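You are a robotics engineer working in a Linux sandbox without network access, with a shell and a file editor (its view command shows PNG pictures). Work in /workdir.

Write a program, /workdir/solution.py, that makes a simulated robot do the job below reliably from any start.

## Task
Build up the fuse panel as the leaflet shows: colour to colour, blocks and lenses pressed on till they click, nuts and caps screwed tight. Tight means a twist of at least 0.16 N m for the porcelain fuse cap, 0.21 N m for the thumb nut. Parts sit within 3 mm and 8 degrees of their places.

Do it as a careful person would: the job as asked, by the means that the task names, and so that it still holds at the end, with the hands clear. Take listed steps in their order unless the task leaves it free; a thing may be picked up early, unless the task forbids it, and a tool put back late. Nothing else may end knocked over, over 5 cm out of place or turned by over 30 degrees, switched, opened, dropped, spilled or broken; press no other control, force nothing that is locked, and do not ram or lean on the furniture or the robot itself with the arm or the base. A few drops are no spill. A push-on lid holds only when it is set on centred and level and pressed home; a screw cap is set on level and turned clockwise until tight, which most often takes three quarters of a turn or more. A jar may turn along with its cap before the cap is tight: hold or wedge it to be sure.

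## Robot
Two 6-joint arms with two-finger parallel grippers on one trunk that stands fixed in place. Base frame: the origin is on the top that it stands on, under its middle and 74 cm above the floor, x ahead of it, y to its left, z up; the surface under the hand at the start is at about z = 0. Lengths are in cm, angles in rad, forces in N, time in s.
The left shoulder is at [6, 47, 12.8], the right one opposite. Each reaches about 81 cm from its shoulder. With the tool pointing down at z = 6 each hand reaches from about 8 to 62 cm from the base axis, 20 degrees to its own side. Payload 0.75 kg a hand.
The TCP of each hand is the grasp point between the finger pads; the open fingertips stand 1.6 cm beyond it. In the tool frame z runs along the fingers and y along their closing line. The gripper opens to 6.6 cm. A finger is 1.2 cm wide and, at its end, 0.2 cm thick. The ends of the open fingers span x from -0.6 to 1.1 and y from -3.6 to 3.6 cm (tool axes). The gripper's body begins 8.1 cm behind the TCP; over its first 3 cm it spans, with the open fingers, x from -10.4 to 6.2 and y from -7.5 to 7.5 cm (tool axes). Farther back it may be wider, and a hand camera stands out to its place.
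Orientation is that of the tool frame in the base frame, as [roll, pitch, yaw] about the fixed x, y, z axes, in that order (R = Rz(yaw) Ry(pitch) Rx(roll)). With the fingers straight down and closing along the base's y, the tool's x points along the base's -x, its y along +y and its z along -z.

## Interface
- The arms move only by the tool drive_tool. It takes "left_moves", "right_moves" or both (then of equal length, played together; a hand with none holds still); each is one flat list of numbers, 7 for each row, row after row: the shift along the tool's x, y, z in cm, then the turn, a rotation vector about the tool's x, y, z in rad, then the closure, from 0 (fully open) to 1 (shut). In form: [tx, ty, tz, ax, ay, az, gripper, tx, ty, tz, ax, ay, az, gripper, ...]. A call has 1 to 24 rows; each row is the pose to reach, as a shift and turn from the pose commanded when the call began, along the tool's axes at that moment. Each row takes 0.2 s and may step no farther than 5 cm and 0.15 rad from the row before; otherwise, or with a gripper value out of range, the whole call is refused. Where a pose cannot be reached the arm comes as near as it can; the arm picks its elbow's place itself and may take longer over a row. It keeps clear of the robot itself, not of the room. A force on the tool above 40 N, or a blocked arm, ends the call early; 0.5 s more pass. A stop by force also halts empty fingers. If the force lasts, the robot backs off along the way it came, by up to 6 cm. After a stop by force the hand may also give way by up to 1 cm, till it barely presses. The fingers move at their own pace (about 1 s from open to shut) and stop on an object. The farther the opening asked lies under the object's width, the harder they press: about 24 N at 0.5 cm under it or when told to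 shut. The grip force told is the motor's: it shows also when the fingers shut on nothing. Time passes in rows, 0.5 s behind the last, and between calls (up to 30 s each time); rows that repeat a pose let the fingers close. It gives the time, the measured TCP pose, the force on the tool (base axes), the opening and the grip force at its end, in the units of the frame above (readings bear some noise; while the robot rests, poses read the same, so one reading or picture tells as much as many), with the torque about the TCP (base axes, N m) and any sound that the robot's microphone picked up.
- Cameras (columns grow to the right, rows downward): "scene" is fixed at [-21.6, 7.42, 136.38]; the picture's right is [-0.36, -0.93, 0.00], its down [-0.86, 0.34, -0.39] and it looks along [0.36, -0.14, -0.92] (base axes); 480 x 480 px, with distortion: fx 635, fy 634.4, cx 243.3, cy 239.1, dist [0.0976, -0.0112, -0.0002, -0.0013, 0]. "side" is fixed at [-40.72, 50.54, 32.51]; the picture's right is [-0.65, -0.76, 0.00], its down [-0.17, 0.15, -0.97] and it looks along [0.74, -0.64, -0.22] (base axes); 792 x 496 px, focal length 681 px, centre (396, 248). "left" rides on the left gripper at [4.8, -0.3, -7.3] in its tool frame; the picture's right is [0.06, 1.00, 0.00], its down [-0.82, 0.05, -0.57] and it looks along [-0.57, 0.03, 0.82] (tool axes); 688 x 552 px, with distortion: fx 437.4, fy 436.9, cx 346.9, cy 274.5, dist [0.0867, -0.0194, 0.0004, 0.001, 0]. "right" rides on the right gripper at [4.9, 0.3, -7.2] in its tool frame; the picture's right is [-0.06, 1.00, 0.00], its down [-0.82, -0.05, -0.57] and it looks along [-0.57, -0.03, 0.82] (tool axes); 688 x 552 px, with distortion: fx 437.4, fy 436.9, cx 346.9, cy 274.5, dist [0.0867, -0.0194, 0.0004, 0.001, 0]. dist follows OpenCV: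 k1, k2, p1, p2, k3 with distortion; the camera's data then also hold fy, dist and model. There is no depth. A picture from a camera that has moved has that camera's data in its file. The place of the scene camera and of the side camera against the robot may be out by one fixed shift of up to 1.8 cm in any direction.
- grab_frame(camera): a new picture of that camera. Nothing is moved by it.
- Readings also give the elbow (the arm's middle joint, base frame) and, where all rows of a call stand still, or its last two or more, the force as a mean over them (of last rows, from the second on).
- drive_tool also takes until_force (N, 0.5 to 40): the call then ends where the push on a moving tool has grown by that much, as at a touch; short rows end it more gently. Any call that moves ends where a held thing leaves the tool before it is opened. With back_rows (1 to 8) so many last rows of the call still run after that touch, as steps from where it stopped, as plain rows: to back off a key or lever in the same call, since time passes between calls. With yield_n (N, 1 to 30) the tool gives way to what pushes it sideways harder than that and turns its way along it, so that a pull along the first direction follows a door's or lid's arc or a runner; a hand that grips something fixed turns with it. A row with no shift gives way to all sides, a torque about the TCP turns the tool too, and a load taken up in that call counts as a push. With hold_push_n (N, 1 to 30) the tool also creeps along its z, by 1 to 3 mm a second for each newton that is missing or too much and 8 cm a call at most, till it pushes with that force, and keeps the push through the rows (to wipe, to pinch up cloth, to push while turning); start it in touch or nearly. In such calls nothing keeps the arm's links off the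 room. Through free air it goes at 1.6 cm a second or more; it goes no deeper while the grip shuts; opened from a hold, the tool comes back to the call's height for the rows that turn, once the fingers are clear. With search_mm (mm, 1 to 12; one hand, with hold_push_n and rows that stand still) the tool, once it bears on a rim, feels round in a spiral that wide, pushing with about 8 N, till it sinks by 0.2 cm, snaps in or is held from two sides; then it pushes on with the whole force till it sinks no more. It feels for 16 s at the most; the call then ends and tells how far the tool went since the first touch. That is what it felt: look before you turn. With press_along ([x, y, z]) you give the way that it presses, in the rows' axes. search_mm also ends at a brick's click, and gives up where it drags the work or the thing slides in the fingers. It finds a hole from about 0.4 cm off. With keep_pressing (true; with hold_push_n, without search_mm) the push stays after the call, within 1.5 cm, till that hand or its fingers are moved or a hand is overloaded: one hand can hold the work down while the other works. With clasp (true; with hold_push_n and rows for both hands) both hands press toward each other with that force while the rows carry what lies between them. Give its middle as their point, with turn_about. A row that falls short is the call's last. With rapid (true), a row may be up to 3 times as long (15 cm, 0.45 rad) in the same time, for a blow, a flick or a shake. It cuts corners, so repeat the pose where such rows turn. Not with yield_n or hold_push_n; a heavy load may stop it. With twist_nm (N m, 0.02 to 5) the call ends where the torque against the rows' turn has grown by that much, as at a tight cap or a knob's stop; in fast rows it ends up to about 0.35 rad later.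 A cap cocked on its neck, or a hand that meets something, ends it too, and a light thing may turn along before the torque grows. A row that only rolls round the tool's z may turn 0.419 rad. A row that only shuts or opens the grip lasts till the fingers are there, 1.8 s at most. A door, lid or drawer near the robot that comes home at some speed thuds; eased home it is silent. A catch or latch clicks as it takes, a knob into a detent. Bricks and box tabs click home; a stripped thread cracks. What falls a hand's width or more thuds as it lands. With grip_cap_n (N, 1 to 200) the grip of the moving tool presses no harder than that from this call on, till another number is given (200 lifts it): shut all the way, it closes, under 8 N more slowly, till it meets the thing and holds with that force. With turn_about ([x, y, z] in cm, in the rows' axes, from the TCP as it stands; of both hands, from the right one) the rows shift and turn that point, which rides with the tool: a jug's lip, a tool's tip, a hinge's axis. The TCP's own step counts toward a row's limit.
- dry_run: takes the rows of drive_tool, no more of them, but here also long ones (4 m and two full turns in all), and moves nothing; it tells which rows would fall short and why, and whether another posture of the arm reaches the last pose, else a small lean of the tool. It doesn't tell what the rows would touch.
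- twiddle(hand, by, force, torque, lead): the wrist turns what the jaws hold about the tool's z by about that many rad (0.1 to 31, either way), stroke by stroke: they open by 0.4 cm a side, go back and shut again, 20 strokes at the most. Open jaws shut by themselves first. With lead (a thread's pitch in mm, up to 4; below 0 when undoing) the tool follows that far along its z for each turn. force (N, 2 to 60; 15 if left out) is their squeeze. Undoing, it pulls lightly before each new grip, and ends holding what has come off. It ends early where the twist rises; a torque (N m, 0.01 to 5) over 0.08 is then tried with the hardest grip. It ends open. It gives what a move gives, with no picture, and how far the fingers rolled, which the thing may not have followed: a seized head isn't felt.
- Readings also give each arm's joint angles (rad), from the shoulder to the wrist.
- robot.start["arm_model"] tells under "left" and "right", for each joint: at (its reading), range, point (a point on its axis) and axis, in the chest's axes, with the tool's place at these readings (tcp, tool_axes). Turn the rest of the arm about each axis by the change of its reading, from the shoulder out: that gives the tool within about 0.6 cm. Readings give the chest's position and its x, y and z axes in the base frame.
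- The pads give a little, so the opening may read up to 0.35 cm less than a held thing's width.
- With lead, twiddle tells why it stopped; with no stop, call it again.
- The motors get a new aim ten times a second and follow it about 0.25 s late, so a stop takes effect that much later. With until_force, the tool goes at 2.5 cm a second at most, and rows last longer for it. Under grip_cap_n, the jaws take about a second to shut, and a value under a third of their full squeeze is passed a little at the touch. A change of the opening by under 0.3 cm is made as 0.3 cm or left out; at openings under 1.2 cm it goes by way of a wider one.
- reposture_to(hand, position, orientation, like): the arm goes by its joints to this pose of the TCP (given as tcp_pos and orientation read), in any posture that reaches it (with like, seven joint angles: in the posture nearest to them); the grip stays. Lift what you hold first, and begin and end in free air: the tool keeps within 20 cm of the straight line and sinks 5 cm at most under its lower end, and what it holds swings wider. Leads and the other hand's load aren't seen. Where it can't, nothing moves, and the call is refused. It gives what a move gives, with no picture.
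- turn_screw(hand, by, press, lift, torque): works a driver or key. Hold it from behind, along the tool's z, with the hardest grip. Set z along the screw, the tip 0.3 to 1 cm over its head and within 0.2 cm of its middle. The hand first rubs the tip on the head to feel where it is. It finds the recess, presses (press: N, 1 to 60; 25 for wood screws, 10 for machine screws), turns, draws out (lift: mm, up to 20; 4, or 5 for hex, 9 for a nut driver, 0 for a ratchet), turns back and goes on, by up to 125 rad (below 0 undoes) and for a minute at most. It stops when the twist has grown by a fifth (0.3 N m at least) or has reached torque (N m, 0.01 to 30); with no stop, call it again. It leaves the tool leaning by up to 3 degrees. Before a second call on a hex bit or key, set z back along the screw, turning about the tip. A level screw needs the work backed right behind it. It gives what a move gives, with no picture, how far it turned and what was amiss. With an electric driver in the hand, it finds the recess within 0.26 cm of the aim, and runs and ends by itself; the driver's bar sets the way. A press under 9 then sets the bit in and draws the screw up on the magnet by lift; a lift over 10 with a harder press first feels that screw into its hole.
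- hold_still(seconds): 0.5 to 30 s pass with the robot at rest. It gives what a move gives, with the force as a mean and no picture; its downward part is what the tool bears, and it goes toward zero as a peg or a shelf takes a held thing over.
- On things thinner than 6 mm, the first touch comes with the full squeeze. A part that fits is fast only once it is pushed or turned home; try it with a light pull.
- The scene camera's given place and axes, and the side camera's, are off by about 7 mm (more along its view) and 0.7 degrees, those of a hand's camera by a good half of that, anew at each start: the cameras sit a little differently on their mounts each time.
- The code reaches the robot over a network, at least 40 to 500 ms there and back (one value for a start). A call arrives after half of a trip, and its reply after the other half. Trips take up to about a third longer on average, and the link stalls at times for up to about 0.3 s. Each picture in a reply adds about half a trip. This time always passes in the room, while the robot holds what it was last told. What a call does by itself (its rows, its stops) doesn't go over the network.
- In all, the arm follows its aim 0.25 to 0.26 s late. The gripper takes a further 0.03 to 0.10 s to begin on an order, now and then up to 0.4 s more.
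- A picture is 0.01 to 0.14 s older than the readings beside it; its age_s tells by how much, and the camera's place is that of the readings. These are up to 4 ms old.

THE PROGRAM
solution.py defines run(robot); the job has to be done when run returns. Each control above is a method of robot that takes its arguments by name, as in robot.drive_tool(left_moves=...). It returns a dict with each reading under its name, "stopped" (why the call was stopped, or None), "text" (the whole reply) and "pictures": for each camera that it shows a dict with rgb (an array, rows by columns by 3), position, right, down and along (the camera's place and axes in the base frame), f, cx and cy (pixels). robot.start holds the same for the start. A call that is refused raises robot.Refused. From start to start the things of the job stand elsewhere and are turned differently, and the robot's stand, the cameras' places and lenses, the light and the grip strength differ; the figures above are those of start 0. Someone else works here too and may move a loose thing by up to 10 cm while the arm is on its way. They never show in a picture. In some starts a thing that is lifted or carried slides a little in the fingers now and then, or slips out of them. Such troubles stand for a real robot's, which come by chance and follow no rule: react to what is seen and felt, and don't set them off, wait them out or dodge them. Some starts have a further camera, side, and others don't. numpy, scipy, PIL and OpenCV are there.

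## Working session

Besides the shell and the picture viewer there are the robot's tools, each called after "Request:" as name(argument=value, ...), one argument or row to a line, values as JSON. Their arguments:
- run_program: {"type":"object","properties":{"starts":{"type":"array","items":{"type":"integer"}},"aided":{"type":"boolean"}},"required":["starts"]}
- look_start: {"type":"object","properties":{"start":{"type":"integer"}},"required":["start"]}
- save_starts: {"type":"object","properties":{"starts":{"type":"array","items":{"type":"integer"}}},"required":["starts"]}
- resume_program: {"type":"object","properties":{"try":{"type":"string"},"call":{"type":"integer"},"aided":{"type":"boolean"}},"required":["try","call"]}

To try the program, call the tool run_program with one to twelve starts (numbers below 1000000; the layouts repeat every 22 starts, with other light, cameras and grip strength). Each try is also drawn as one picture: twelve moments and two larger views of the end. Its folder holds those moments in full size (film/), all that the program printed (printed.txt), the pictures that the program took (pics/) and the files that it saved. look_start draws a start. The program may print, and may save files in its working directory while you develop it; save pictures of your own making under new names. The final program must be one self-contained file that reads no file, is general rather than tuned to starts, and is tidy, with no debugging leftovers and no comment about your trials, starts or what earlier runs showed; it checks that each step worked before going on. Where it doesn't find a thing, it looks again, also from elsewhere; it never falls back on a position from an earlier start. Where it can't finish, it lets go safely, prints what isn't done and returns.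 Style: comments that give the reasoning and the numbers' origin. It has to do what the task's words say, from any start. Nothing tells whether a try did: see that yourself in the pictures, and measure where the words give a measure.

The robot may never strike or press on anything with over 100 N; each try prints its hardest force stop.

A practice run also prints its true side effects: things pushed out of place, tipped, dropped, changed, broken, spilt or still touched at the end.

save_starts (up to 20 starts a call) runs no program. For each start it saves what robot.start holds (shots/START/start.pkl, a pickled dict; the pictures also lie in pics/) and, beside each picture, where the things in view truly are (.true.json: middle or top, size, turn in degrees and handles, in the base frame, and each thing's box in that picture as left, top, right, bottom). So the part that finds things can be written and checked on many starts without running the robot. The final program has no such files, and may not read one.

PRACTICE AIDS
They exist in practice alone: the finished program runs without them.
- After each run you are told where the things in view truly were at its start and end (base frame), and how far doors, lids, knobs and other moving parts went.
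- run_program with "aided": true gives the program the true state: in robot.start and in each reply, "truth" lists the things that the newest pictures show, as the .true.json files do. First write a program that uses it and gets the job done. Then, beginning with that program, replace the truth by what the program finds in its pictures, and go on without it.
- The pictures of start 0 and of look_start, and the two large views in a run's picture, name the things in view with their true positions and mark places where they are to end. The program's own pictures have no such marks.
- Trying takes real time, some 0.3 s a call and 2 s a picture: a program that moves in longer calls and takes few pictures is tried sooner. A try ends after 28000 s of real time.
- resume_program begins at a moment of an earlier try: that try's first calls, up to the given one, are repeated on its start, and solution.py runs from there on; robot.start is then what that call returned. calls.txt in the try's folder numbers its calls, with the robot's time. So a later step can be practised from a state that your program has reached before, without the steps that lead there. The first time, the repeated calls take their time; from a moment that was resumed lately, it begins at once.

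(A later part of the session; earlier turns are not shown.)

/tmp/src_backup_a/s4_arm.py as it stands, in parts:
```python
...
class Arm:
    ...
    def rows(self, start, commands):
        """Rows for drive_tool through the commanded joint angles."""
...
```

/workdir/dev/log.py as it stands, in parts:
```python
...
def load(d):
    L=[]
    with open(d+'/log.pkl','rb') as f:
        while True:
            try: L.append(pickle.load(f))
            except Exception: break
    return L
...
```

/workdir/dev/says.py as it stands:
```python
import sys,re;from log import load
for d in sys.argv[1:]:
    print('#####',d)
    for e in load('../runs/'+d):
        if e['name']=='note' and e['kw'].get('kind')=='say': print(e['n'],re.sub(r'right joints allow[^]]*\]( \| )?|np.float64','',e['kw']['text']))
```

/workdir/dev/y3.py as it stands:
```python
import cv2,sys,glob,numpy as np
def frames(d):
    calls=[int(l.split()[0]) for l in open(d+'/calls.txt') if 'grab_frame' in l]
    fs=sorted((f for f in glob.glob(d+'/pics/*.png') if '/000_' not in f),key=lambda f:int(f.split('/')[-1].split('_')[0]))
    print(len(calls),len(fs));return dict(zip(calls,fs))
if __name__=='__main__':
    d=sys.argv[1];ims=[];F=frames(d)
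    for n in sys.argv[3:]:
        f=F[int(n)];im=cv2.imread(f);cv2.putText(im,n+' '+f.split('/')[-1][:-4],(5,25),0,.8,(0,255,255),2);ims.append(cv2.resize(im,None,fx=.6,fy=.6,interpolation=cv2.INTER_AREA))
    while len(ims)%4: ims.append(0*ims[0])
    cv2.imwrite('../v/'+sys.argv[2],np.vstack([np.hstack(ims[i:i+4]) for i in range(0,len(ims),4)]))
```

```bash
cd /workdir/dev; cat > k13.py <<'E'
from log import load
import numpy as np
for e in load('../runs/028_start16'):
    if e['name']=='drive_tool' and e['n']>1230 and e['r'].get('heard'): print(e['n'],e['r']['heard'])
for e in load('../runs/028_start16'):
    if e['name']=='drive_tool' and 1458<e['n']<1480:
        r=e['r'];rows=np.reshape(e['kw'].get('right_moves',e['kw'].get('left_moves')),(-1,7));print(e['n'],len(rows),rows[-1].round(2),{a:b for a,b in e['kw'].items() if a in('hold_push_n','twist_nm')},r['right_tcp_pos'],r['right_force'],r['right_torque'],r['right_width'],r['stopped'] and r['stopped'][:60])
E
python3 k13.py; python3 says.py 028_start16 | awk '$1>=1410 && $1<=1437' | cut -c1-200; python3 y3.py ../runs/028_start16 a.png 1292 1323 1368 1385 1454 1568 1570 1750; cat ../runs/028_start16/printed.txt | head
```

```text
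1459 13 [ 0.31 -0.17 -0.54  0.   -0.    1.05  0.13] {} [14.87, -18.11, 13.45] [-0.1, 0.5, -1.4] [-0.06, 0.03, 0.03] 5.85 None
1460 5 [ 0.05 -0.14  2.91  0.    0.   -0.    0.13] {} [14.84, -17.93, 10.83] [1.8, 3.1, 0.9] [-0.05, 0.05, 0.04] 5.85 None
1461 5 [ 0.09 -0.19  1.22  0.    0.    0.    0.13] {} [14.82, -17.97, 9.61] [0.3, 2.2, 0.8] [-0.06, 0.03, 0.05] 5.85 None
1462 1 [0. 0. 0. 0. 0. 0. 1.] {} [14.77, -18.01, 9.6] [1.9, 1.6, 3.3] [-0.07, 0.08, 0.02] 4.03 None
1463 20 [ 0.42  0.21 -0.08 -0.    0.   -1.39  1.  ] {'hold_push_n': 3} [13.74, -16.61, 9.44] [-1.9, 14.2, 2.5] [0.21, 0.14, -0.24] 3.59 None
1464 20 [ 0.44  0.09 -0.02  0.    0.   -1.41  1.  ] {'hold_push_n': 3} [11.98, -16.98, 9.29] [-0.4, 1.7, 0.1] [-0.06, -0.07, 0.1] 0.0 stopped in row 11 (right hand): the held thing left the tool
1465 20 [ 0.02  0.07 -0.    0.04  0.01  0.83  1.  ] {'hold_push_n': 3, 'twist_nm': 0.128} [11.87, -16.2, 8.78] [-1.6, 5.1, 5.0] [-0.18, -0.04, 0.12] 0.0 None
1466 20 [-0.25 -0.29  0.08  0.04  0.01  0.85  1.  ] {'hold_push_n': 3, 'twist_nm': 0.128} [12.47, -16.35, 7.17] [-0.2, 0.0, 2.3] [0.02, -0.01, 0.02] 0.0 None
1467 20 [ 0.11 -0.17  0.03  0.04  0.01  0.85  1.  ] {'hold_push_n': 3, 'twist_nm': 0.128} [12.51, -16.54, 6.12] [0.1, 0.4, 6.0] [-0.27, 0.01, 0.1] 0.0 None
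1468 20 [-0.15 -0.23  0.01  0.04  0.01  0.87  1.  ] {'hold_push_n': 3, 'twist_nm': 0.128} [12.31, -16.68, 6.12] [-2.2, -0.4, 2.8] [-0.05, -0.14, 0.15] 0.0 None
1469 20 [ 0.05 -0.31 -0.03  0.03  0.01  0.73  1.  ] {'hold_push_n': 3, 'twist_nm': 0.128} [12.52, -16.23, 6.31] [1.4, 8.2, 4.4] [-0.37, -0.07, 0.32] 0.0 None
1470 5 [0. 0. 0. 0. 0. 0. 1.] {'hold_push_n': 1.5} [12.53, -16.24, 6.31] [1.2, 8.0, 3.0] [-0.23, -0.08, 0.27] 0.0 None
1471 1 [0.   0.   0.   0.   0.   0.   0.16] {} [12.19, -16.49, 6.18] [-0.6, 6.0, 4.0] [-0.2, -0.21, 0.17] 5.51 None
1472 20 [-1.19  2.28 -2.88 -0.04  0.   -2.38  0.16] {} [14.75, -18.58, 8.51] [-1.1, -5.3, -0.1] [0.08, -0.05, -0.02] 5.55 None
1473 20 [ 0.82 -0.27 -0.05  0.   -0.   -2.68  0.16] {} [14.24, -18.86, 8.62] [-0.4, 4.9, -0.1] [-0.02, -0.02, -0.07] 5.55 None
1474 7 [ 0.05 -0.02  0.01 -0.   -0.   -0.56  0.16] {} [14.3, -19.01, 8.63] [0.7, 1.7, -0.3] [0.07, 0.01, -0.11] 5.55 None
1475 4 [ 0.2  -0.36 -0.14  0.01  0.01 -0.02  0.16] {} [14.2, -18.75, 8.65] [0.2, 0.5, -2.0] [0.07, 0.02, -0.01] 5.55 None
1476 3 [ 0.09 -0.03 -0.08  0.    0.    0.    0.16] {} [14.27, -18.64, 8.77] [0.6, -0.5, -1.3] [-0.1, -0.01, -0.06] 5.55 None
1477 3 [ 0.01 -0.03  0.    0.    0.   -0.    0.16] {} [14.28, -18.6, 8.79] [0.5, 1.7, -0.3] [-0.11, 0.05, 0.0] 5.55 None
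1478 1 [0. 0. 0. 0. 0. 0. 1.] {} [14.76, -19.02, 8.79] [3.6, -1.9, 0.8] [-0.24, -0.12, -0.05] 4.0 None
1479 20 [ 0.21  0.03  0.24  0.   -0.02  0.85  1.  ] {'hold_push_n': 3, 'twist_nm': 0.128} [14.79, -19.03, 8.79] [0.1, 0.1, 3.1] [0.05, 0.02, -0.1] 4.0 stopped in row 4 (right hand): the torque grew by the amount
1410    slide 0.30  part [-6.91  2.82  9.14] tilt 3.8 q6 -1.941 F [-0.8, -0.6, -2.1] tw -0.051 w 4.00/28 
1410 TROUBLE the white cap does not go into its place ['build', 'staged', 'install', 'insert']
1410 FAILED Job(kind='cap', colour='white', place=(-6.5, 3.0)) [(array([ 5.1, 18.9,  2. ]), 90)]
1414  refit [-0.27  0.01  4.83] [-1.15 -0.3  -1.66] 0.65 w 4.00
1419  inspect right white cap [27.34 -2.61  3.61] 0.91 -> (array([ 0.01, -0.  ,  0.03]), '0.91 up 1.0 top 0.0')
1419  empty_hands
1419 @@ job ('cap', 'white') call 1419 t 3096.8
1419  choose white cap cost 0.0 right tilt 0 None
1421  inspect right white cap [27.34 -2.61  3.63] 0.91 -> (array([ 0.03, -0.01,  0.01]), '0.91 up 1.0 top 0.0')
1428  refit [ 0.26 -0.01  4.98] [-0.3  -0.81 -0.66] 0.70 w 4.00
1428  picked white cap True
1431  refit [ 0.26 -0.01  4.99] [-0.02  0.07 -0.05] 0.64 w 4.00
1431  aim [-0.21  0.16  0.05  0.33  0.04 -0.11] 0.80 198
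1436 DROP cap white above from [0.39 2.84 5.83] w 0.00 [(array([ 5. , 18.9,  2. ]), 90)]
1436 @@ dropped ('cap', 'white') call 1436 t 3131.4
1436 TROUBLE staged ['_run_code', '<module>', 'run', 'build', 'once']
1437  search cap white [ 14.44 -19.39]
348 348
FAILED Job(kind='cap', colour='white', place=(-6.5, 3.0)) the white cap does not go into its place
FAILED Job(kind='cap', colour='white', place=(0.0, 3.0)) the cap does not get tight
clock 4750.6 calls 1973
```

```bash
cd /workdir; ls; wc -l src/*; cat src/s9_building.py
```

```text
dev
keep
pics
runs
shots
solution.py
src
src_014
src_015
src_017
src_017pre
src_018
src_020
src_027
start0
states
v
    15 src/s0_about.py
   170 src/s1_geometry.py
   159 src/s2_models.py
   344 src/s3_vision.py
   232 src/s4_arm.py
   299 src/s5_parts.py
   157 src/s6_scene.py
   350 src/s7_motion.py
   348 src/s8_handling.py
   485 src/s9_building.py
    23 src/s9z_run.py
  2582 total


# ---------------------------------------------------------------- building

Job = namedtuple('Job', 'kind colour place')
JOBS = ([Job('block', colour, place) for colour, place in CLIPS.items()]
        + [Job(kind, colour, place) for kind in ('ring', 'cartridge')
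           for colour, place in SOCKETS.items()]
        + [Job('cover', 'grey', (0., 0.))]
        + [Job('nut', 'brass', place) for place in STUDS]
        + [Job('lens', 'orange', place) for place in LAMPS]
        + [Job('cap', 'white', place) for place in SOCKETS.values()])

# Heights of a part's underside above the table. entry: where it strikes if it
# is off its place. rest: how far it goes in under a light push. home: where it
# ends. floor: what lies below this cannot be seen then.
Seat = namedtuple('Seat', 'entry rest home floor')
SEATS = {'block': Seat(2.1, 1.6, 1.5, 2.2), 'ring': Seat(4., 3.1, 3.1, 4.1),
         'cartridge': Seat(4.9, 4.1, 3.5, 5.), 'cover': Seat(5.96, 4., 4., 4.),
         'nut': Seat(5.96, 5.1, 4.35, 4.4), 'lens': Seat(5.49, 4.65, 4.5, 4.6),
         'cap': Seat(4.5, 3.97, 3.05, 4.5)}
CLICKING = ('block', 'lens')
HOVER = 9.3     # a held part's underside clears the cartridges and the caps
# tips: the fingertips' height while they turn it. angle: how far it turns from
# the thread's start until it is tight. twist: the twist that the task asks for.
Thread = namedtuple('Thread', 'tips angle twist')
THREADS = {'nut': Thread(4.9, 38., .21), 'cap': Thread(7.1, 18.8, .16)}
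WRIST_FRICTION = .08        # N m; it shows in the wrist's reading
PADS = np.array([.32, 0, TIP])      # where the pads hold a knurl by the whole of its flats
NEARLY = (.3, .3, .2, .004, .004, .02)      # spread of the panel's pose as the hand sees it
TRIES = 7


def clearance(kind):
    """The opening that frees a part in the panel. A block has a socket right beside it."""
    return KINDS[kind].width + (.8 if kind == 'block' else 1.4)


def at_home(job):
    return Part(job.kind, job.colour, shift(*job.place, SEATS[job.kind].home))


def sits_well(job, part):
    """Whether a part, as measured, is within the task's 3 mm and 8 degrees of its place.

    A picture reads a lean about 1 degree too small, and a block or a cartridge,
    whose foot is hidden, about 0.13 cm too high.
    """
    step = difference(part.pose, at_home(job).pose)
    too_high = step[2] - .13 * (job.kind in ('block', 'cartridge'))
    return norm(step[:2]) < .3 and too_high < .27 and norm(step[3:5]) < .095


def seen_in_place(view, panel, job):
    """The part as the view shows it in its place, in the panel's frame."""
    part, seat = at_home(job), SEATS[job.kind]
    model, guess = in_air(part.model, seat.floor - seat.home), panel @ part.pose
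    lean = .15 if job.kind == 'cartridge' else .03      # only a cartridge has room to lean
    drawing = dict(behind='any', spacing=4)
    spread = (.12, .12, .4, lean, lean, .02)
    raised = shift(z=.5) @ guess
    other = scan(view, model, raised, np.array([0, 0, .6, 2 * lean, 2 * lean, 0]), behind='any')
    home = fit(view, model, guess, spread, (10, 6, 4), **drawing)
    off = fit(view, model, guess, spread, (10, 6, 4), start=other, **drawing)
    found = off if off.quality > home.quality + .05 else home
    part = replace(part, pose=inv(panel) @ found.pose)
    # What seems to lie well below its seat is the coloured floor of an empty clip or socket.
    return replace(part, score=found.quality * (part.pose[2, 3] > seat.home - .5))


class Builder(Handler):
    """Builds the parts into the panel with the right hand."""

    def __init__(self, robot):
        super().__init__(robot)
        self.arm = self.arms['right']

    def holding_at(self, job, height, turn):
        """The tool's pose that holds the load upright over its place."""
        return self.scene.panel @ pose(rot_z(turn), (*job.place, height)) @ inv(self.load.held.pose)

    def load_place(self):
        """The middle of the load's underside, in the panel's frame."""
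        return (inv(self.scene.panel) @ self.arm.tool @ self.load.held.pose)[:3, 3]

    def awkwardness(self, terrain, T, opening):
        """The cost of a pose over the panel; it is less if the camera faces the panel's middle."""
        in_view = -T[:3, 0] @ (self.scene.panel[:3, 3] - T[:3, 3])
        return terrain.cost(self.arm, T, opening) - .05 * in_view

    def best_turn(self, job):
        """The load's turn on the panel that leaves the arm most room."""
        terrain, arm, seat = Terrain(self.scene), self.arm, SEATS[job.kind]
        first, last = JOINT_LOW[5], JOINT_HIGH[5]
        if job.kind in THREADS:
            first, last = terrain.free_roll(arm, self.holding_at(job, seat.home, 0))

        def cost(turn):
            low = arm.solve(self.holding_at(job, seat.home, turn))
            if low is None:
                return np.inf
            wished = first + 1 if job.kind in THREADS else 0
            return (self.awkwardness(terrain, self.holding_at(job, HOVER, turn), arm.width)
                    + .3 * abs(low[5] - wished) + 5 * (not first < low[5] < last))

        return min({'cover': [0], 'block': [0, np.pi]}.get(job.kind, HEADINGS), key=cost)

    def locate_panel(self, view, hidden=None):
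        """Refine the panel's pose as this posture sees it, so that the arm's errors cancel."""
        found = fit(view, panel_model(self.scene.built), level(self.scene.panel), NEARLY,
                    (16, 8, 4), hidden=hidden, spacing=4)
        if found.quality > .55:
            self.scene.panel = found.pose
        return found.quality > .55

    def take_aim(self):
        """Measure the load and the panel in one picture."""
        view = self.arm.look()
        held = self.refit(view, 'any')
        if angle_between(held.pose[:3, 2], -Z) > .3:
            raise Trouble(f'the {held} has turned in the fingers')
        if not self.locate_panel(view, screened(view, held)):
            raise Trouble('the panel is not where it was')

    def has_entered(self, job):
        seat, place = SEATS[job.kind], self.load_place()
        return norm(place[:2] - job.place) < .6 and place[2] < (seat.entry + seat.rest) / 2

    def insert(self, job):
        """Lower the load into its place as far as it goes under a light push."""
        arm, seat, turn = self.arm, SEATS[job.kind], self.best_turn(job)
        self.travel(arm, self.holding_at(job, HOVER, turn))
        for _ in range(3):
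            self.take_aim()
            above = self.holding_at(job, seat.entry + .3, turn)
            if arm.slide(above, .3, until_force=12):
                arm.settle(above, self.load.held.pose[:3, 3], .05)
                arm.slide(self.holding_at(job, seat.rest - .2, turn), .2, until_force=8)
            if not self.has_entered(job) and self.load_place()[2] < seat.entry + .5:
                if arm.press(9, search_mm=4):
                    # The search leaves the command aside; a stop by force puts it back on the hand.
                    arm.drive([shift(z=.3)], until_force=1)
            if self.has_entered(job) or 'snap' in arm.heard:
                return
            arm.slide(shift(z=HOVER - self.load_place()[2]) @ arm.tool, .3)
        raise Trouble(f'the {self.load.held} does not go into its place')

    def press_home(self, job, again):
        """Press the load home, no harder than it takes; whether it has got there.

        Under a push the soft arm bends aside, by up to 0.6 mm for each newton,
        so it is steered back at each step.
        """
        arm, start, seat = self.arm, self.arm.tool, SEATS[job.kind]
        heights, steered = [self.load_place()[2]] * 2, np.zeros(3)

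        def is_home(slack):
            if job.kind in CLICKING:
                return 'snap' in arm.heard
            sinking = heights[-2] - heights[-1] > .1
            return heights[-1] < seat.home + (-.2 if sinking else slack)

        # The load's height is known to 0.2 cm, a ring's only to 0.4. What goes in
        # freely is therefore pressed hard only once a picture has shown it too high.
        # A cartridge may stick part of the way in, so it is given less benefit of the doubt.
        slack = (.5 if seat.rest == seat.home else .05) - .3 * again
        for force in (*range(10, 30, 3), 30):       # 30 N is the most that can be asked for
            if is_home(slack) or heights[-1] < seat.home - .5:      # or it slides in the fingers
                break
            aside = np.clip(apply(start, PADS) - apply(arm.tool, PADS), -.4, .4) * [1, 1, 0]
            arm.press(force, 1.2, aside)
            steered += aside
            heights.append(self.load_place()[2])
        arm.press(1.5, 1., -steered)
        if job.kind == 'cartridge':     # it stays leaning as it is let go
            arm.settle(shift(z=arm.tool[2, 3] - start[2, 3]) @ start, PADS, .08, 3)
        # A part that has no click to give, and bears the whole push, is judged by the picture.
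        return is_home(max(slack, .2)) or again and job.kind not in CLICKING

    def let_go(self, kind):
        self.load = None
        self.arm.set_opening(clearance(kind))

    def turn_hand(self, start, roll, speed, **options):
        """Turn the hand from start about the pads' middle till its last joint is at roll."""
        arm, axis = self.arm, shift(*apply(start, PADS))
        angle = roll - inverse(arm.shoulder, start)[5]
        poses = [axis @ pose(rot_z(-part)) @ inv(axis) @ start
                 for part in np.linspace(0, angle, int(10 * abs(angle)) + 2)]
        path = [arm.solve(T) for T in poses]
        if any(q is None for q in path):
            raise Trouble('the wrist cannot turn there')
        return arm.follow(path, speed, **options) and poses[-1]

    def regrip(self, job, roll):
        """Let go of a nut or cap, turn the open hand back, and shut the fingers on it again."""
        arm = self.arm
        with suppress(Slipped):
            arm.press(1.5)      # takes off the push, so that the arm does not jump
        self.let_go(job.kind)
        R = attitude(yaw_of(arm.tool @ pose(DOWN)))
        tips = apply(self.scene.panel, [*job.place, THREADS[job.kind].tips])
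        arm.settle(self.turn_hand(pose(R, tips - R @ PADS), roll, .95), PADS, .08, 3)
        arm.set_opening(0)
        if abs(arm.width + .15 - KINDS[job.kind].width) > .3:
            raise Trouble(f'the {job.kind} is not on its thread')

    def tighten(self, job, wanted):
        """Turn on in small steps till the wrist reads the twist wanted; the most it kept up."""
        arm, twists, most = self.arm, [0.], 0.
        for step in range(36):
            # A cap gains 0.5 N m in a whole step; a nut's thread and the pads yield far more.
            angle = .008 if job.kind == 'cap' and twists[-1] > .15 else .025
            arm.drive([shift(*PADS) @ pose(rot_z(angle)) @ shift(*-PADS)] * 2)
            twists.append(arm.twist)
            # Once the knurl is squeezed out to the pads' edge, a sideways push passes for twist.
            aside = apply(inv(self.scene.panel) @ arm.tool, PADS)[:2] - job.place
            if norm(aside) > .42 or arm.width < KINDS[job.kind].width - .32:
                break
            most = max(most, min(np.mean(twists[-2:]), min(twists[-2:]) + .03))
            runs_freely = step > 10 and max(twists[-10:]) < .2
            if most > wanted or runs_freely:
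                break
        return most

    def screw(self, job, again):
        """Run the nut or cap in the fingers down its thread, stroke by stroke, and tighten it."""
        arm, thread = self.arm, THREADS[job.kind]
        first, last = Terrain(self.scene).free_roll(arm, arm.tool)
        if again and self.load_place()[2] > SEATS[job.kind].home + .3:
            with suppress(Slipped):     # in case it sits cocked
                self.turn_hand(arm.tool, first, .5, hold_push_n=3)
        wanted, enough = (margin * thread.twist + WRIST_FRICTION for margin in (1.5, 1.25))
        turned = 0.
        while turned < thread.angle + 25:
            begin = arm.posture[5]
            # A stop takes effect late, so the hand goes slowly where the thread may end.
            gently = again or turned + last - begin > thread.angle - 2
            # The report of a slip also comes when the pads ride over the knurl's corners.
            with suppress(Slipped):
                if self.turn_hand(arm.tool, last, .3 if gently else .85, hold_push_n=3,
                                  twist_nm=.8 * thread.twist) is False:
                    if arm.posture[5] > last - 1:
                        turned += arm.posture[5] - begin
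                        self.regrip(job, max(first, last - 1.5))
                        begin = arm.posture[5]
                    most = self.tighten(job, wanted)
                    if most > wanted:
                        return True
                    if most > enough:       # a weak grip may not pass on the whole margin
                        wanted = max(wanted - .02, enough)
                    turned += 4 * (most == 0)       # the panel may have shifted: give up soon
            turned += max(arm.posture[5] - begin, 1)
            self.regrip(job, first)
        raise Trouble(f'the {job.kind} does not get tight')

    def fasten(self, job, again=False):
        """Make the load fast in its place and leave it there; whether it felt right."""
        try:
            return (self.screw if job.kind in THREADS else self.press_home)(job, again)
        finally:
            self.leave(job)

    def leave(self, job):
        """Open the fingers before anything else, lest they lift the panel, and draw back."""
        self.let_go(job.kind)
        self.scene.built[JOBS.index(job):] = [at_home(job)]
        self.arm.slide(shift(z=4.5) @ self.arm.tool, .3)

    def install(self, job):
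        try:
            self.insert(job)
        except MISHAPS:
            if self.has_entered(job):
                self.leave(job)
            raise
        return self.fasten(job)

    def poses_over(self, job, height, opening, axis=Z):
        """Poses with the fingertips at a height over a place, the best first.

        If the part's axis leans, the fingers are to close the way that it leans.
        """
        terrain, panel = Terrain(self.scene), self.scene.panel
        point = apply(panel, np.r_[job.place, height] + [0, RIB_Y * (job.kind == 'cover'), 0])
        headings = HEADINGS
        if job.kind in ('block', 'cover'):
            headings = yaw_of(panel) + QUARTER * (job.kind == 'block') + np.array([0, np.pi])
        options = []
        for R in map(attitude, headings):
            T = pose(R, point - R @ PADS)
            if self.arm.solve(T) is not None:
                cost = self.awkwardness(terrain, shift(z=max(HOVER + 1 - height, 0)) @ T, opening)
                options.append((cost + 10 * abs(R[:, 0] @ axis)
                                + .2 * abs(self.arm.solve(T)[5] - self.arm.posture[5]), T))
        return [T for cost, T in sorted(options, key=lambda option: option[0]) if cost < np.inf]

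    def find_seated(self, job):
        """The part as it sits in its place, from up to three sides; None if it is not there."""
        index, home = JOBS.index(job), at_home(job)
        self.scene.built[index:] = [home]
        self.arm.opening = clearance(job.kind)
        poses = self.poses_over(job, home.points[:, 2].max() + 2.5, self.arm.opening)
        readings, votes = [], 0
        while poses and len(readings) < 3:
            self.travel(self.arm, poses[0])
            view = self.arm.look()
            if job.kind != 'cover':     # the cover would be compared with itself
                self.locate_panel(view)
            part = seen_in_place(view, self.scene.panel, job)
            if part.score > .48:        # an empty place scores 0.3 at the most
                votes += 1 if sits_well(job, part) else -1
            if votes > 0:
                if job.kind == 'cover':
                    # It has 0.12 cm of play; what is measured of that is partly the arm's error.
                    step = np.clip(.6 * difference(part.pose, home.pose), -.12, .12)
                    home.pose = nudged(home.pose, step * [1, 1, 0, 0, 0, 1])
                return part
            readings.append(part)
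            poses = [T for T in poses if angle_between(T[:3, 0], poses[0][:3, 0]) > 1]
        there = [part for part in readings
                 if part.score > .4 and norm(part.pose[:2, 3] - job.place) < .5]
        if there:
            return max(there, key=lambda part: part.score - .2 * sits_well(job, part))
        del self.scene.built[index:]
        return None

    def take_again(self, job, part):
        """Take hold of a part that is in its place, but is not home or leans."""
        arm, panel, height = self.arm, self.scene.panel, part.pose[2, 3]
        axis = (panel @ part.pose)[:3, 2]
        arm.opening = min(clearance(job.kind) + 8 * norm(axis[:2]), FULL_WIDTH)
        poses = self.poses_over(job, height + BUILD_GRIPS[job.kind], arm.opening, axis)
        if not poses:
            raise Trouble(f'there is no room to take the {part} again')
        upright = replace(part, pose=panel @ shift(*job.place, height))
        grip = grip_at(arm, upright, poses[0])._replace(opening=arm.opening)
        self.travel(arm, grip.tool @ shift(z=-grip.back))
        self.approach(grip)
        if not self.grasp(upright, grip):
            del self.scene.built[JOBS.index(job):]
            if job.kind not in THREADS:     # it may lie across its place
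                self.salvage(job)
            raise Trouble(f'the {part} is not in its place')

    def find_panel(self):
        """Look for the panel anew, in case it has been moved."""
        model = panel_model(self.scene.built)
        for turn in (0, 1, -1, 2, -2):
            view = self.look_at(self.arm, self.scene.panel[:3, 3], 30, turn)
            covered = any(part.kind == 'cover' for part in self.scene.built)
            found = view and (find_plate(view, model, 4.3 if covered else 2.5, ON_TABLE)
                              or fit(view, model, level(self.scene.panel), ON_TABLE))
            if found and found.quality > .6:
                self.scene.panel = level(found.pose)
                return
        raise Trouble('the panel is nowhere to be seen')

    def find_stray(self, job):
        """A part of this sort on or beside the panel or the cover, as seen from several sides."""
        scene, readings = self.scene, []
        for plate in [scene.panel] + [part.pose for part in scene.loose if part.kind == 'cover']:
            for half, turn in product((-6, 6), (0, 1.6, -1.6)):
                view = self.look_at(self.arm, apply(plate, [half, 0, 2]), 27, turn)
                middles = scene.stray_patches(view, job.kind, job.colour, plate) if view else []
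                parts = (identify_raised(view, job.colour, uv, job.kind) for uv in middles[:3])
                readings += [(view.camera[:3, 3], part) for part in parts
                             if part and part.score > .45]
            # The coloured floor in a socket's neck may pass for a ring.
            necks = apply(scene.panel, [[*place, 3.1] for place in SOCKETS.values()])
            strays = [(support, part) for support, part in triangulated(readings)
                      if norm(necks - part.waist, axis=1).min() > (1.1 if part.score > SURE else 2)]
            if strays:
                return max(strays, key=lambda stray: stray[0])[1]
        return None

    def salvage(self, job):
        """If a part has fallen on the panel or the cover, take it back to the table."""
        # A cap's white cannot be told from the cover's grey.
        part = None if job.kind == 'cap' else self.find_stray(job)
        if part is None:
            return
        self.scene.loose = [other for other in self.scene.loose if other.kind != part.kind
                            or norm((other.waist - part.waist)[:2]) > 2]
        move = Planner(self.scene, self.arms, None).to_free(part)
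        if move is None:
            raise Trouble(f'the {part} has fallen where it cannot be gripped')
        arm, grip = move.grip.arm, move.grip
        # If the fingers slip off a part that lies aslant, the next grip is to be across this one.
        self.scene.failed_grips += [grip.tool, grip.tool @ pose(rot_z(np.pi))]
        arm.opening = grip.opening
        self.travel(arm, grip.tool @ shift(z=-grip.back))
        # The plan keeps a margin from the panel, so the fingers feel their way a little deeper.
        deeper = min(apply(grip.tool, TIP * Z)[2] - part.waist[2] + .6, .7)
        arm.slide(grip.tool @ shift(z=deeper), .3, until_force=8)
        if not self.grasp(part, grip, tolerance=1.4):     # a cartridge's tip is 1.25 cm long
            raise Trouble(f'the {part} could not be taken off the panel')
        self.set_aside(move.target)

    def take_out(self, job, part):
        """Take a part that is wedged in its place back to the table."""
        self.take_again(job, part)
        part, grip, _ = self.load
        spot = next(Planner(self.scene, self.arms, None).set_downs(part, grip, 0, True), None)
        if spot is None:
            self.leave(job)
            raise Trouble(f'there is no room to set the {part} down')
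        del self.scene.built[JOBS.index(job):]
        self.set_aside(spot[1])

    def set_aside(self, target):
        """Lift the load off the panel and set it down on the table, unless it is stuck."""
        arm = self.load.grip.arm
        self.load = self.load._replace(part=target)
        if not arm.slide(shift(z=4.5) @ arm.tool, .3, until_force=12):
            self.load = None
            arm.set_opening(arm.width + .8)
            arm.slide(shift(z=4.5) @ arm.tool, .3)
            raise Trouble(f'the {target} is stuck on the panel')
        self.put_down(target)

    def make_room(self):
        """Move parts from between the panel and the arm's base, as the cover narrows that gap."""
        def gap(part):
            beyond = abs(apply(inv(self.scene.panel), part.waist)[:2]) - np.array(BOARD[:2]) / 2
            from_base = norm((part.waist - self.arm.shoulder)[:2]) - BASE_RADIUS
            return norm(np.maximum(beyond, 0)) + from_base

        checked = []
        for _ in range(5):
            part = next((part for part in self.scene.loose if part.kind in ('nut', 'lens')
                         and part.score > SURE and gap(part) < 10), None)
            move = part and Planner(self.scene, self.arms, part).search(part, 2 - part.upright)
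            if move is None:
                return
            if not self.look_ahead(part, move, checked) and self.pick(part, move.grip):
                self.put_down(move.target)

    def take_stock(self, job, attempt):
        """See how things stand after a mishap; the job's part, if it is to stay in its place."""
        self.empty_hands()
        if job.kind == 'cover':     # it is picked anew, even from the panel, which it then hides
            del self.scene.built[JOBS.index(job):]
            if not self.candidates(job.kind, job.colour):
                self.search_round(at_home(job), self.scene.panel[:3, 3])
            with suppress(Trouble):
                self.find_panel()
            return None
        self.find_panel()
        part = self.find_seated(job)
        needed = sum(other[:2] == job[:2] for other in JOBS[JOBS.index(job):])
        missing = len(self.candidates(job.kind, job.colour)) < needed
        unclicked = job.kind in CLICKING and 'snap' not in self.arm.heard
        if part is None and (missing or attempt > 1):
            self.salvage(job)
        elif part and unclicked and attempt % 2 == 0:       # a second push has not helped
            self.take_out(job, part)
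            return None
        return part

    def build(self, job):
        """Build one part in, and see that it sits well. After a mishap, go on from what is seen."""
        fast, part = False, None
        for attempt in range(TRIES):
            try:
                if attempt == 0:
                    self.make_room()
                else:
                    part = self.take_stock(job, attempt)
                if part is None or not (fast and sits_well(job, part)):
                    fast = False
                    if part is None:
                        self.arm.heard = ''
                        self.fetch(job.kind, job.colour)
                        fast = self.install(job)
                    else:
                        self.take_again(job, part)
                        fast = self.fasten(job, again=True)
                    part = self.find_seated(job)
                if not (part and fast and sits_well(job, part)):
                    raise Trouble(f'the {job.colour} {job.kind} is not home in its place')
                return
            except MISHAPS:
                if attempt == TRIES - 1:
                    raise
```

```bash
cd /workdir; cat src/s8_handling.py
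```

```text
# ---------------------------------------------------------------- handling

# Where each arm looks to see its share of the table.
SURVEY = {'right': [(46, -48), (26, -52), (26, -34), (47, -30), (46, -12), (27, -16), (10, -31),
                    (9, -14), (16, 1), (33, 3)],
          'left': [(52, 24), (52, 6), (36, -6), (36, 10), (36, 26), (20, 24), (20, 8), (18, -8),
                   (6, 14), (6, 28)]}
# The pads fix a held part's y and its turns about x and z; the rest may slide.
IN_HAND = (.15, .03, .15, .012, .04, .015)
SURE = .68      # true parts score more from close by, other things less

# What a hand holds: the part as it stood, the grip, and the part in the tool's frame.
Load = namedtuple('Load', 'part grip held')


def in_air(model, foot=-99.):
    """A part's shapes as they show from close by, with nothing hidden above the height foot."""
    brass = all(shape.colour.endswith(('brass', 'black')) for shape in model)
    return [shape._replace(foot=foot, colour='polished' if brass else shape.colour)
            for shape in model]


def in_hand(view, held, behind='table'):
    """The held part with its pose in the tool's frame fitted to the view."""
    model, drawing = in_air(held.model), dict(camera=view.arm.mount, behind=behind)
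    stayed = fit(view, model, held.pose, IN_HAND, (20, 10, 4), spacing=4, **drawing)
    # It slides downward, if at all: that is along the fingers unless the hand is tilted.
    aside = .15 if view.tool[2, 2] < -.98 else .8
    start = scan(view, model, held.pose, np.array([aside, 0, 1.3, 0, .3, 0]), **drawing)
    slid = fit(view, model, held.pose, (aside, .03, .8, .012, .3, .015), (10, 6, 4), start=start,
               spacing=4, **drawing)
    found = slid if slid.quality > stayed.quality + .08 else stayed
    return replace(held, pose=found.pose, score=found.quality)


def screened(view, held):
    """The pixels that the fingers and the held part hide; the cover's holes can be seen through."""
    labels = paint(view, held.model, inv(view.arm.mount) @ held.pose)[0]
    solid = [not (s.layer == 1 and s.colour in ('any', 'table')) for s in held.model] + [False]
    return view.hidden | (cv2.dilate(np.uint8(solid)[labels], np.ones((11, 11), np.uint8)) > 0)


class Handler:
    """Finds things on the table, and picks them up and sets them down."""

    def __init__(self, robot):
        self.robot = robot
        self.arms = {hand: Arm(robot, hand) for hand in ('right', 'left')}
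        self.scene = Scene()
        self.random = np.random.default_rng(0)
        self.load = None

    def park(self, arm):
        side = np.sign(arm.shoulder[1])
        rest = pose(attitude(-.3 * side), (30, 42 * side, 26))
        if norm(arm.tool[:3, 3] - rest[:3, 3]) > 6:
            arm.follow(Terrain(self.scene).route(arm, rest))

    def travel(self, arm, goal):
        """Take the arm to a pose, with the other one out of its way."""
        for other in self.arms.values():
            if other is not arm:
                self.park(other)
        terrain = Terrain(self.scene)
        if self.load is None:
            arm.follow(terrain.route(arm, goal))
        else:
            arm.follow(terrain.route(arm, goal, self.load.held.points[::4]), speed=.65)
        if norm(difference(arm.tool, goal) * [1, 1, 1, 15, 15, 15]) > 2:
            raise Trouble(f'the {arm.hand} hand did not get where it was sent')

    def look_at(self, arm, aim, distance, turn=0., tilt=0., lean=0.):
        """A view of a point, or None if there is no roomy pose for it."""
        aim = np.r_[aim, 0.][:3]
        T = Terrain(self.scene).viewpoint(arm, aim, distance, bearing(arm, aim) + turn, tilt, lean)
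        if T is None:
            return None
        self.travel(arm, T)
        if arm.opening < FULL_WIDTH:        # shut fingers hide half of the picture
            arm.set_opening(FULL_WIDTH)
        return arm.look()

    def sweep(self, arm, turn):
        views = [self.look_at(arm, aim, 34, turn * (-1) ** i)
                 for i, aim in enumerate(SURVEY[arm.hand])]
        return [view for view in views if view is not None]

    def sight_panel(self, arm, panel):
        """Look at the panel from a dozen postures, which tell the joints' errors apart."""
        model, views = bare_panel(), []
        nearest, spread = (19, .42) if arm.hand == 'right' else (24, .3)
        for k in range(24):
            aim = panel[:3, 3] + [*self.random.uniform(-3, 3, 2), 2]
            view = self.look_at(arm, aim, nearest + self.random.uniform(0, 9),
                                (k % 12 - 5.5) * spread, *self.random.uniform(-.4, .4, 2))
            if view is None:
                continue
            views.append(view)
            found = find_plate(view, model, 2.5, ROUGHLY) or fit(
                view, model, panel, ROUGHLY,
                start=scan(view, model, panel, np.array([3.5, 3.5, 0, 0, 0, .12])))
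            if found.quality > .62 and found.count > 100:
                arm.note_panel(view, found)
            if k >= 11 and len(arm.sightings) >= 10:
                break
        if len(arm.sightings) < 4:
            raise Trouble(f'the {arm.hand} camera does not see the panel well')
        return views

    def survey(self):
        """Calibrate both arms on the panel, and find all that stands on the table."""
        views, panel = [], None
        for arm in self.arms.values():
            own = []
            for turn in (.5, -.9):
                own += self.sweep(arm, turn)
                arm.gain = white_balance(own)
                for view in own:
                    view.refresh()
                if panel is None:
                    fits = (find_plate(view, bare_panel(), 2.5, ROUGHLY) for view in own)
                    best = max(filter(None, fits), default=None,
                               key=lambda found: found.quality * found.count)
                    panel = best and level(best.pose)
                if panel is not None:
                    break
            else:
                raise Trouble('the panel is nowhere to be seen')
            own += self.sight_panel(arm, panel)
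            arm.fingers = arm.find_fingers(own)
            panel = calibrate([a for a in self.arms.values() if a.fingers], panel)
            views += own
        self.scene.panel = panel
        for view in views:
            view.refresh()
            self.scene.look_for_cover(view)
        for view in views * 2:      # the second round drops what later views disprove
            self.scene.look_for_parts(view)
        for view in views:
            self.scene.chart(view)

    def candidates(self, kind, colour, least_score=SURE):
        return [part for part in self.scene.loose
                if (part.kind, part.colour) == (kind, colour) and part.score > least_score]

    def search(self, kind, colour, places):
        """Look at places on the table until one more part of this sort is known."""
        known = len(self.candidates(kind, colour))
        self.scene.missed.add((kind, colour))
        for place in places:
            arms = sorted(self.arms.values(), key=lambda arm: norm(arm.shoulder[:2] - place[:2]))
            views = (self.look_at(arm, place[:2], 26, self.random.uniform(-1, 1)) for arm in arms)
            view = next(filter(None, views), None)
            if view is not None:
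                if kind == 'cover':
                    self.scene.look_for_cover(view)
                self.scene.observe(view)
            if len(self.candidates(kind, colour)) > known:
                return

    def search_round(self, part, place):
        """Look for a part that has gone from a place: it may have rolled, or have been moved."""
        self.search(part.kind, part.colour, [place[:2], *lathe([(10, 0)], *place[:2], sides=5)])

    def choose(self, kind, colour):
        """The part of this sort that is easiest to get at, and the next move for it."""
        for searched in (False, True):
            plans = [(part, Planner(self.scene, self.arms, part).plan(part))
                     for part in self.candidates(kind, colour)]
            plans = [plan for plan in plans if plan[1] is not None]
            if plans:
                return min(plans, key=lambda plan: plan[1].cost)
            if not searched:
                doubtful = [part.waist for part in self.candidates(kind, colour, 0.)]
                self.search(kind, colour, doubtful + list(np.array(sum(SURVEY.values(), []))))
        raise Trouble(f'no {colour} {kind} is to be had')

    def inspect(self, arm, part):
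        """Read the part afresh from close by; None if it is not there."""
        view = arm.look()
        if part.kind == 'cover':
            lie = (level(part.pose), ON_TABLE) if part.pose[2, 3] < .5 else (part.pose, ROUGHLY)
            found = fit(view, part.model, *lie)
            readings = [replace(part, pose=found.pose, score=found.quality, distance=15.)]
        else:
            readings = [measure(view, part, (24, 10, 4))]
            if readings[0].score < .85:
                readings += [self.scene.identify(view, part.colour, middle)
                             for middle in patches(view, part.colour)
                             if norm(view.ground(middle, part.waist[2]) - part.waist) < 3]
        best = max(filter(None, readings), key=lambda reading: reading.trust)
        # A side in shade matches poorly; at the very place of the last reading that bears it out.
        if best is readings[0] and best.score > .48 and norm(best.waist - part.waist) < .35:
            best.score = max(best.score, (best.score + part.score) / 2)
        if best.score > .6:
            self.scene.add(best, overruling=True)
        self.scene.loose = [other for other in self.scene.loose if other is not part]
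        self.scene.observe(view)
        alike = set(self.scene.overlapping(best)) & set(self.candidates(part.kind, part.colour))
        return next(iter(alike), None)

    def refit(self, view, behind='table'):
        """Measure where the load now sits in the fingers."""
        self.load = self.load._replace(held=in_hand(view, self.load.held, behind))
        return self.load.held

    def look_ahead(self, part, move, checked):
        """Look at one more thing that a move relies on; False if all are checked.

        Things may have been moved to where a tilted hand's body comes low, or
        to where the part is to be set down.
        """
        arm, wishes = move.grip.arm, []
        if part.kind == 'block' and part.top < 1.5:
            across = np.arctan2(*part.pose[1::-1, 2]) - bearing(arm, part.waist)
            wishes.append((part.waist, 22, wrap(2 * across) / 2, .3))
        tools = [move.grip.tool] * int(move.grip.tool[2, 2] > -.97)
        tools += [move.target.pose @ inv(move.grip.held)] if move.target else []
        for tool in tools:
            points = np.concatenate(arm_points(arm, arm.solve(tool), move.grip.opening))
            low = points[points[:, 2] < 6.5] * [1, 1, 0]
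            wishes.append(((low.min(0) + low.max(0)) / 2, 30))
        for aim, distance, *attitudes in wishes:
            if all(norm(aim - other) > 5 or distance != far for other, far in checked):
                checked.append((aim, distance))
                view = self.look_at(arm, aim, distance, *attitudes)
                if view is not None:
                    self.scene.observe(view)
                return True
        return False

    def approach(self, grip):
        """Bring the open fingers round a part, stopping at anything in their way."""
        arm, tool = grip.arm, grip.tool
        # The fingers must be in line with the part before they get down to it.
        aside = abs(apply(inv(tool) @ arm.tool, TIP * Z)[1])
        if aside + .5 > (grip.opening - grip.span) / 2:
            arm.settle(tool @ shift(z=.7 - grip.back), TIP * Z, .1, 3)
        for goal, speed in ((tool @ shift(z=-1.2), .5), (tool, .25)):
            if not arm.slide(goal, speed, until_force=14) and norm((arm.tool - tool)[:3, 3]) > .6:
                raise Trouble(f'something is in the way of the {arm.hand} hand')
        for _ in range(2):
            arm.settle(tool, TIP * Z, .12, 3)
            if norm(apply(arm.tool, TIP * Z) - apply(tool, TIP * Z)) < .7:
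                return
        raise Trouble(f'the {arm.hand} hand does not get to its part')

    def pick(self, part, grip):
        """Pick the part up; False if things are not as planned."""
        arm = grip.arm
        arm.opening = grip.opening
        self.scene.failed_grips.append(grip.tool)       # until it has worked
        self.travel(arm, grip.tool @ shift(z=-grip.back))
        known = len(self.candidates(part.kind, part.colour))
        seen = self.inspect(arm, part)
        if len(self.candidates(part.kind, part.colour)) < known:
            self.search_round(part, part.waist)
            return False
        change = seen and motion_between(part, seen)
        if change is None or norm(seen.waist - part.waist) > 1.2:
            return False
        grip = grip._replace(tool=change @ grip.tool)
        if Terrain(self.scene, without=seen).blocked(arm, grip.tool, grip.opening):
            return False
        self.approach(grip)
        if not self.grasp(replace(seen, pose=change @ part.pose), grip):
            self.inspect(arm, seen)
            return False
        self.scene.loose.remove(seen)
        self.scene.failed_grips.pop()
        arm.slide(shift(z=3.5) @ grip.tool)
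        self.refit(arm.look())
        return True

    def grasp(self, part, grip, tolerance=.4):
        """Shut the fingers on the part; if the width is not its own, let go and draw back."""
        arm = grip.arm
        arm.set_opening(0)
        if abs(arm.width + .1 - grip.span) > tolerance:     # the pads give by about 0.1 cm
            arm.set_opening(grip.opening)
            arm.slide(grip.tool @ shift(z=-grip.back))
            return False
        held = replace(part, pose=grip.held.copy())
        held.pose[[0, 2], 3] = (inv(arm.tool) @ part.pose)[[0, 2], 3]
        self.load = Load(part, grip, held)
        return True

    def put_down(self, target):
        grip = self.load.grip
        arm, planned = grip.arm, target.pose @ inv(grip.held)
        self.scene.failed_grips.append(planned)         # until it has worked
        self.travel(arm, shift(z=3) @ planned)
        self.scene.failed_grips.pop()
        held = self.refit(arm.look())
        tool = target.pose @ inv(held.pose)
        if arm.solve(tool) is None:
            tool = planned
        if arm.slide(shift(z=.8) @ tool, until_force=14):
            arm.slide(shift(z=-.15) @ tool, .2, until_force=7)
        waist = apply(arm.tool, held.waist)
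        standing = target.resting(target.pose[:3, :3], *waist[:2])
        arm.set_opening(grip.opening)
        self.load = None
        self.scene.loose.append(standing)
        arm.slide(planned @ shift(z=-grip.back), .4)
        if self.inspect(arm, standing) is None:
            self.search_round(standing, waist)

    def fetch(self, kind, colour):
        """Get a part of this sort into the right hand, held as it is built in."""
        checked = []
        for _ in range(8):
            part, move = self.choose(kind, colour)
            while self.look_ahead(part, move, checked):
                part, move = self.choose(kind, colour)
            if self.pick(part, move.grip):
                if move.target is None:
                    return
                self.put_down(move.target)
        raise Trouble(f'the {colour} {kind} could not be picked up')

    def empty_hands(self):
        """After a mishap, put back what is still held, or look for it where it fell."""
        if self.load is None:
            return
        part, grip, _ = self.load
        arm = grip.arm
        arm.drive([np.eye(4)])
        if arm.width > grip.span - .6:
            self.put_down(part)
        else:
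            self.load = None
            self.search_round(part, arm.tool[:3, 3])


def motion_between(part, seen):
    """The shift and turn on the table from one reading of a part to another, if they are alike."""
    turn, alike = 0., part.pose[:3, 2] @ seen.pose[:3, 2]
    either_way = seen.kind in TOP_MARKS and not seen.top
    if (abs(alike) if either_way else alike) < np.cos(.3):
        return None
    if part.kind in ('block', 'cover') or abs(part.pose[2, 2]) < .9:
        axis = 2 if abs(part.pose[2, 2]) < .9 else 0
        turn = np.arctan2(*seen.pose[1::-1, axis]) - np.arctan2(*part.pose[1::-1, axis])
        turn = wrap(2 * turn) / 2
    return pose(rot_z(turn), seen.waist) @ shift(*-part.waist) if abs(turn) < .3 else None
```

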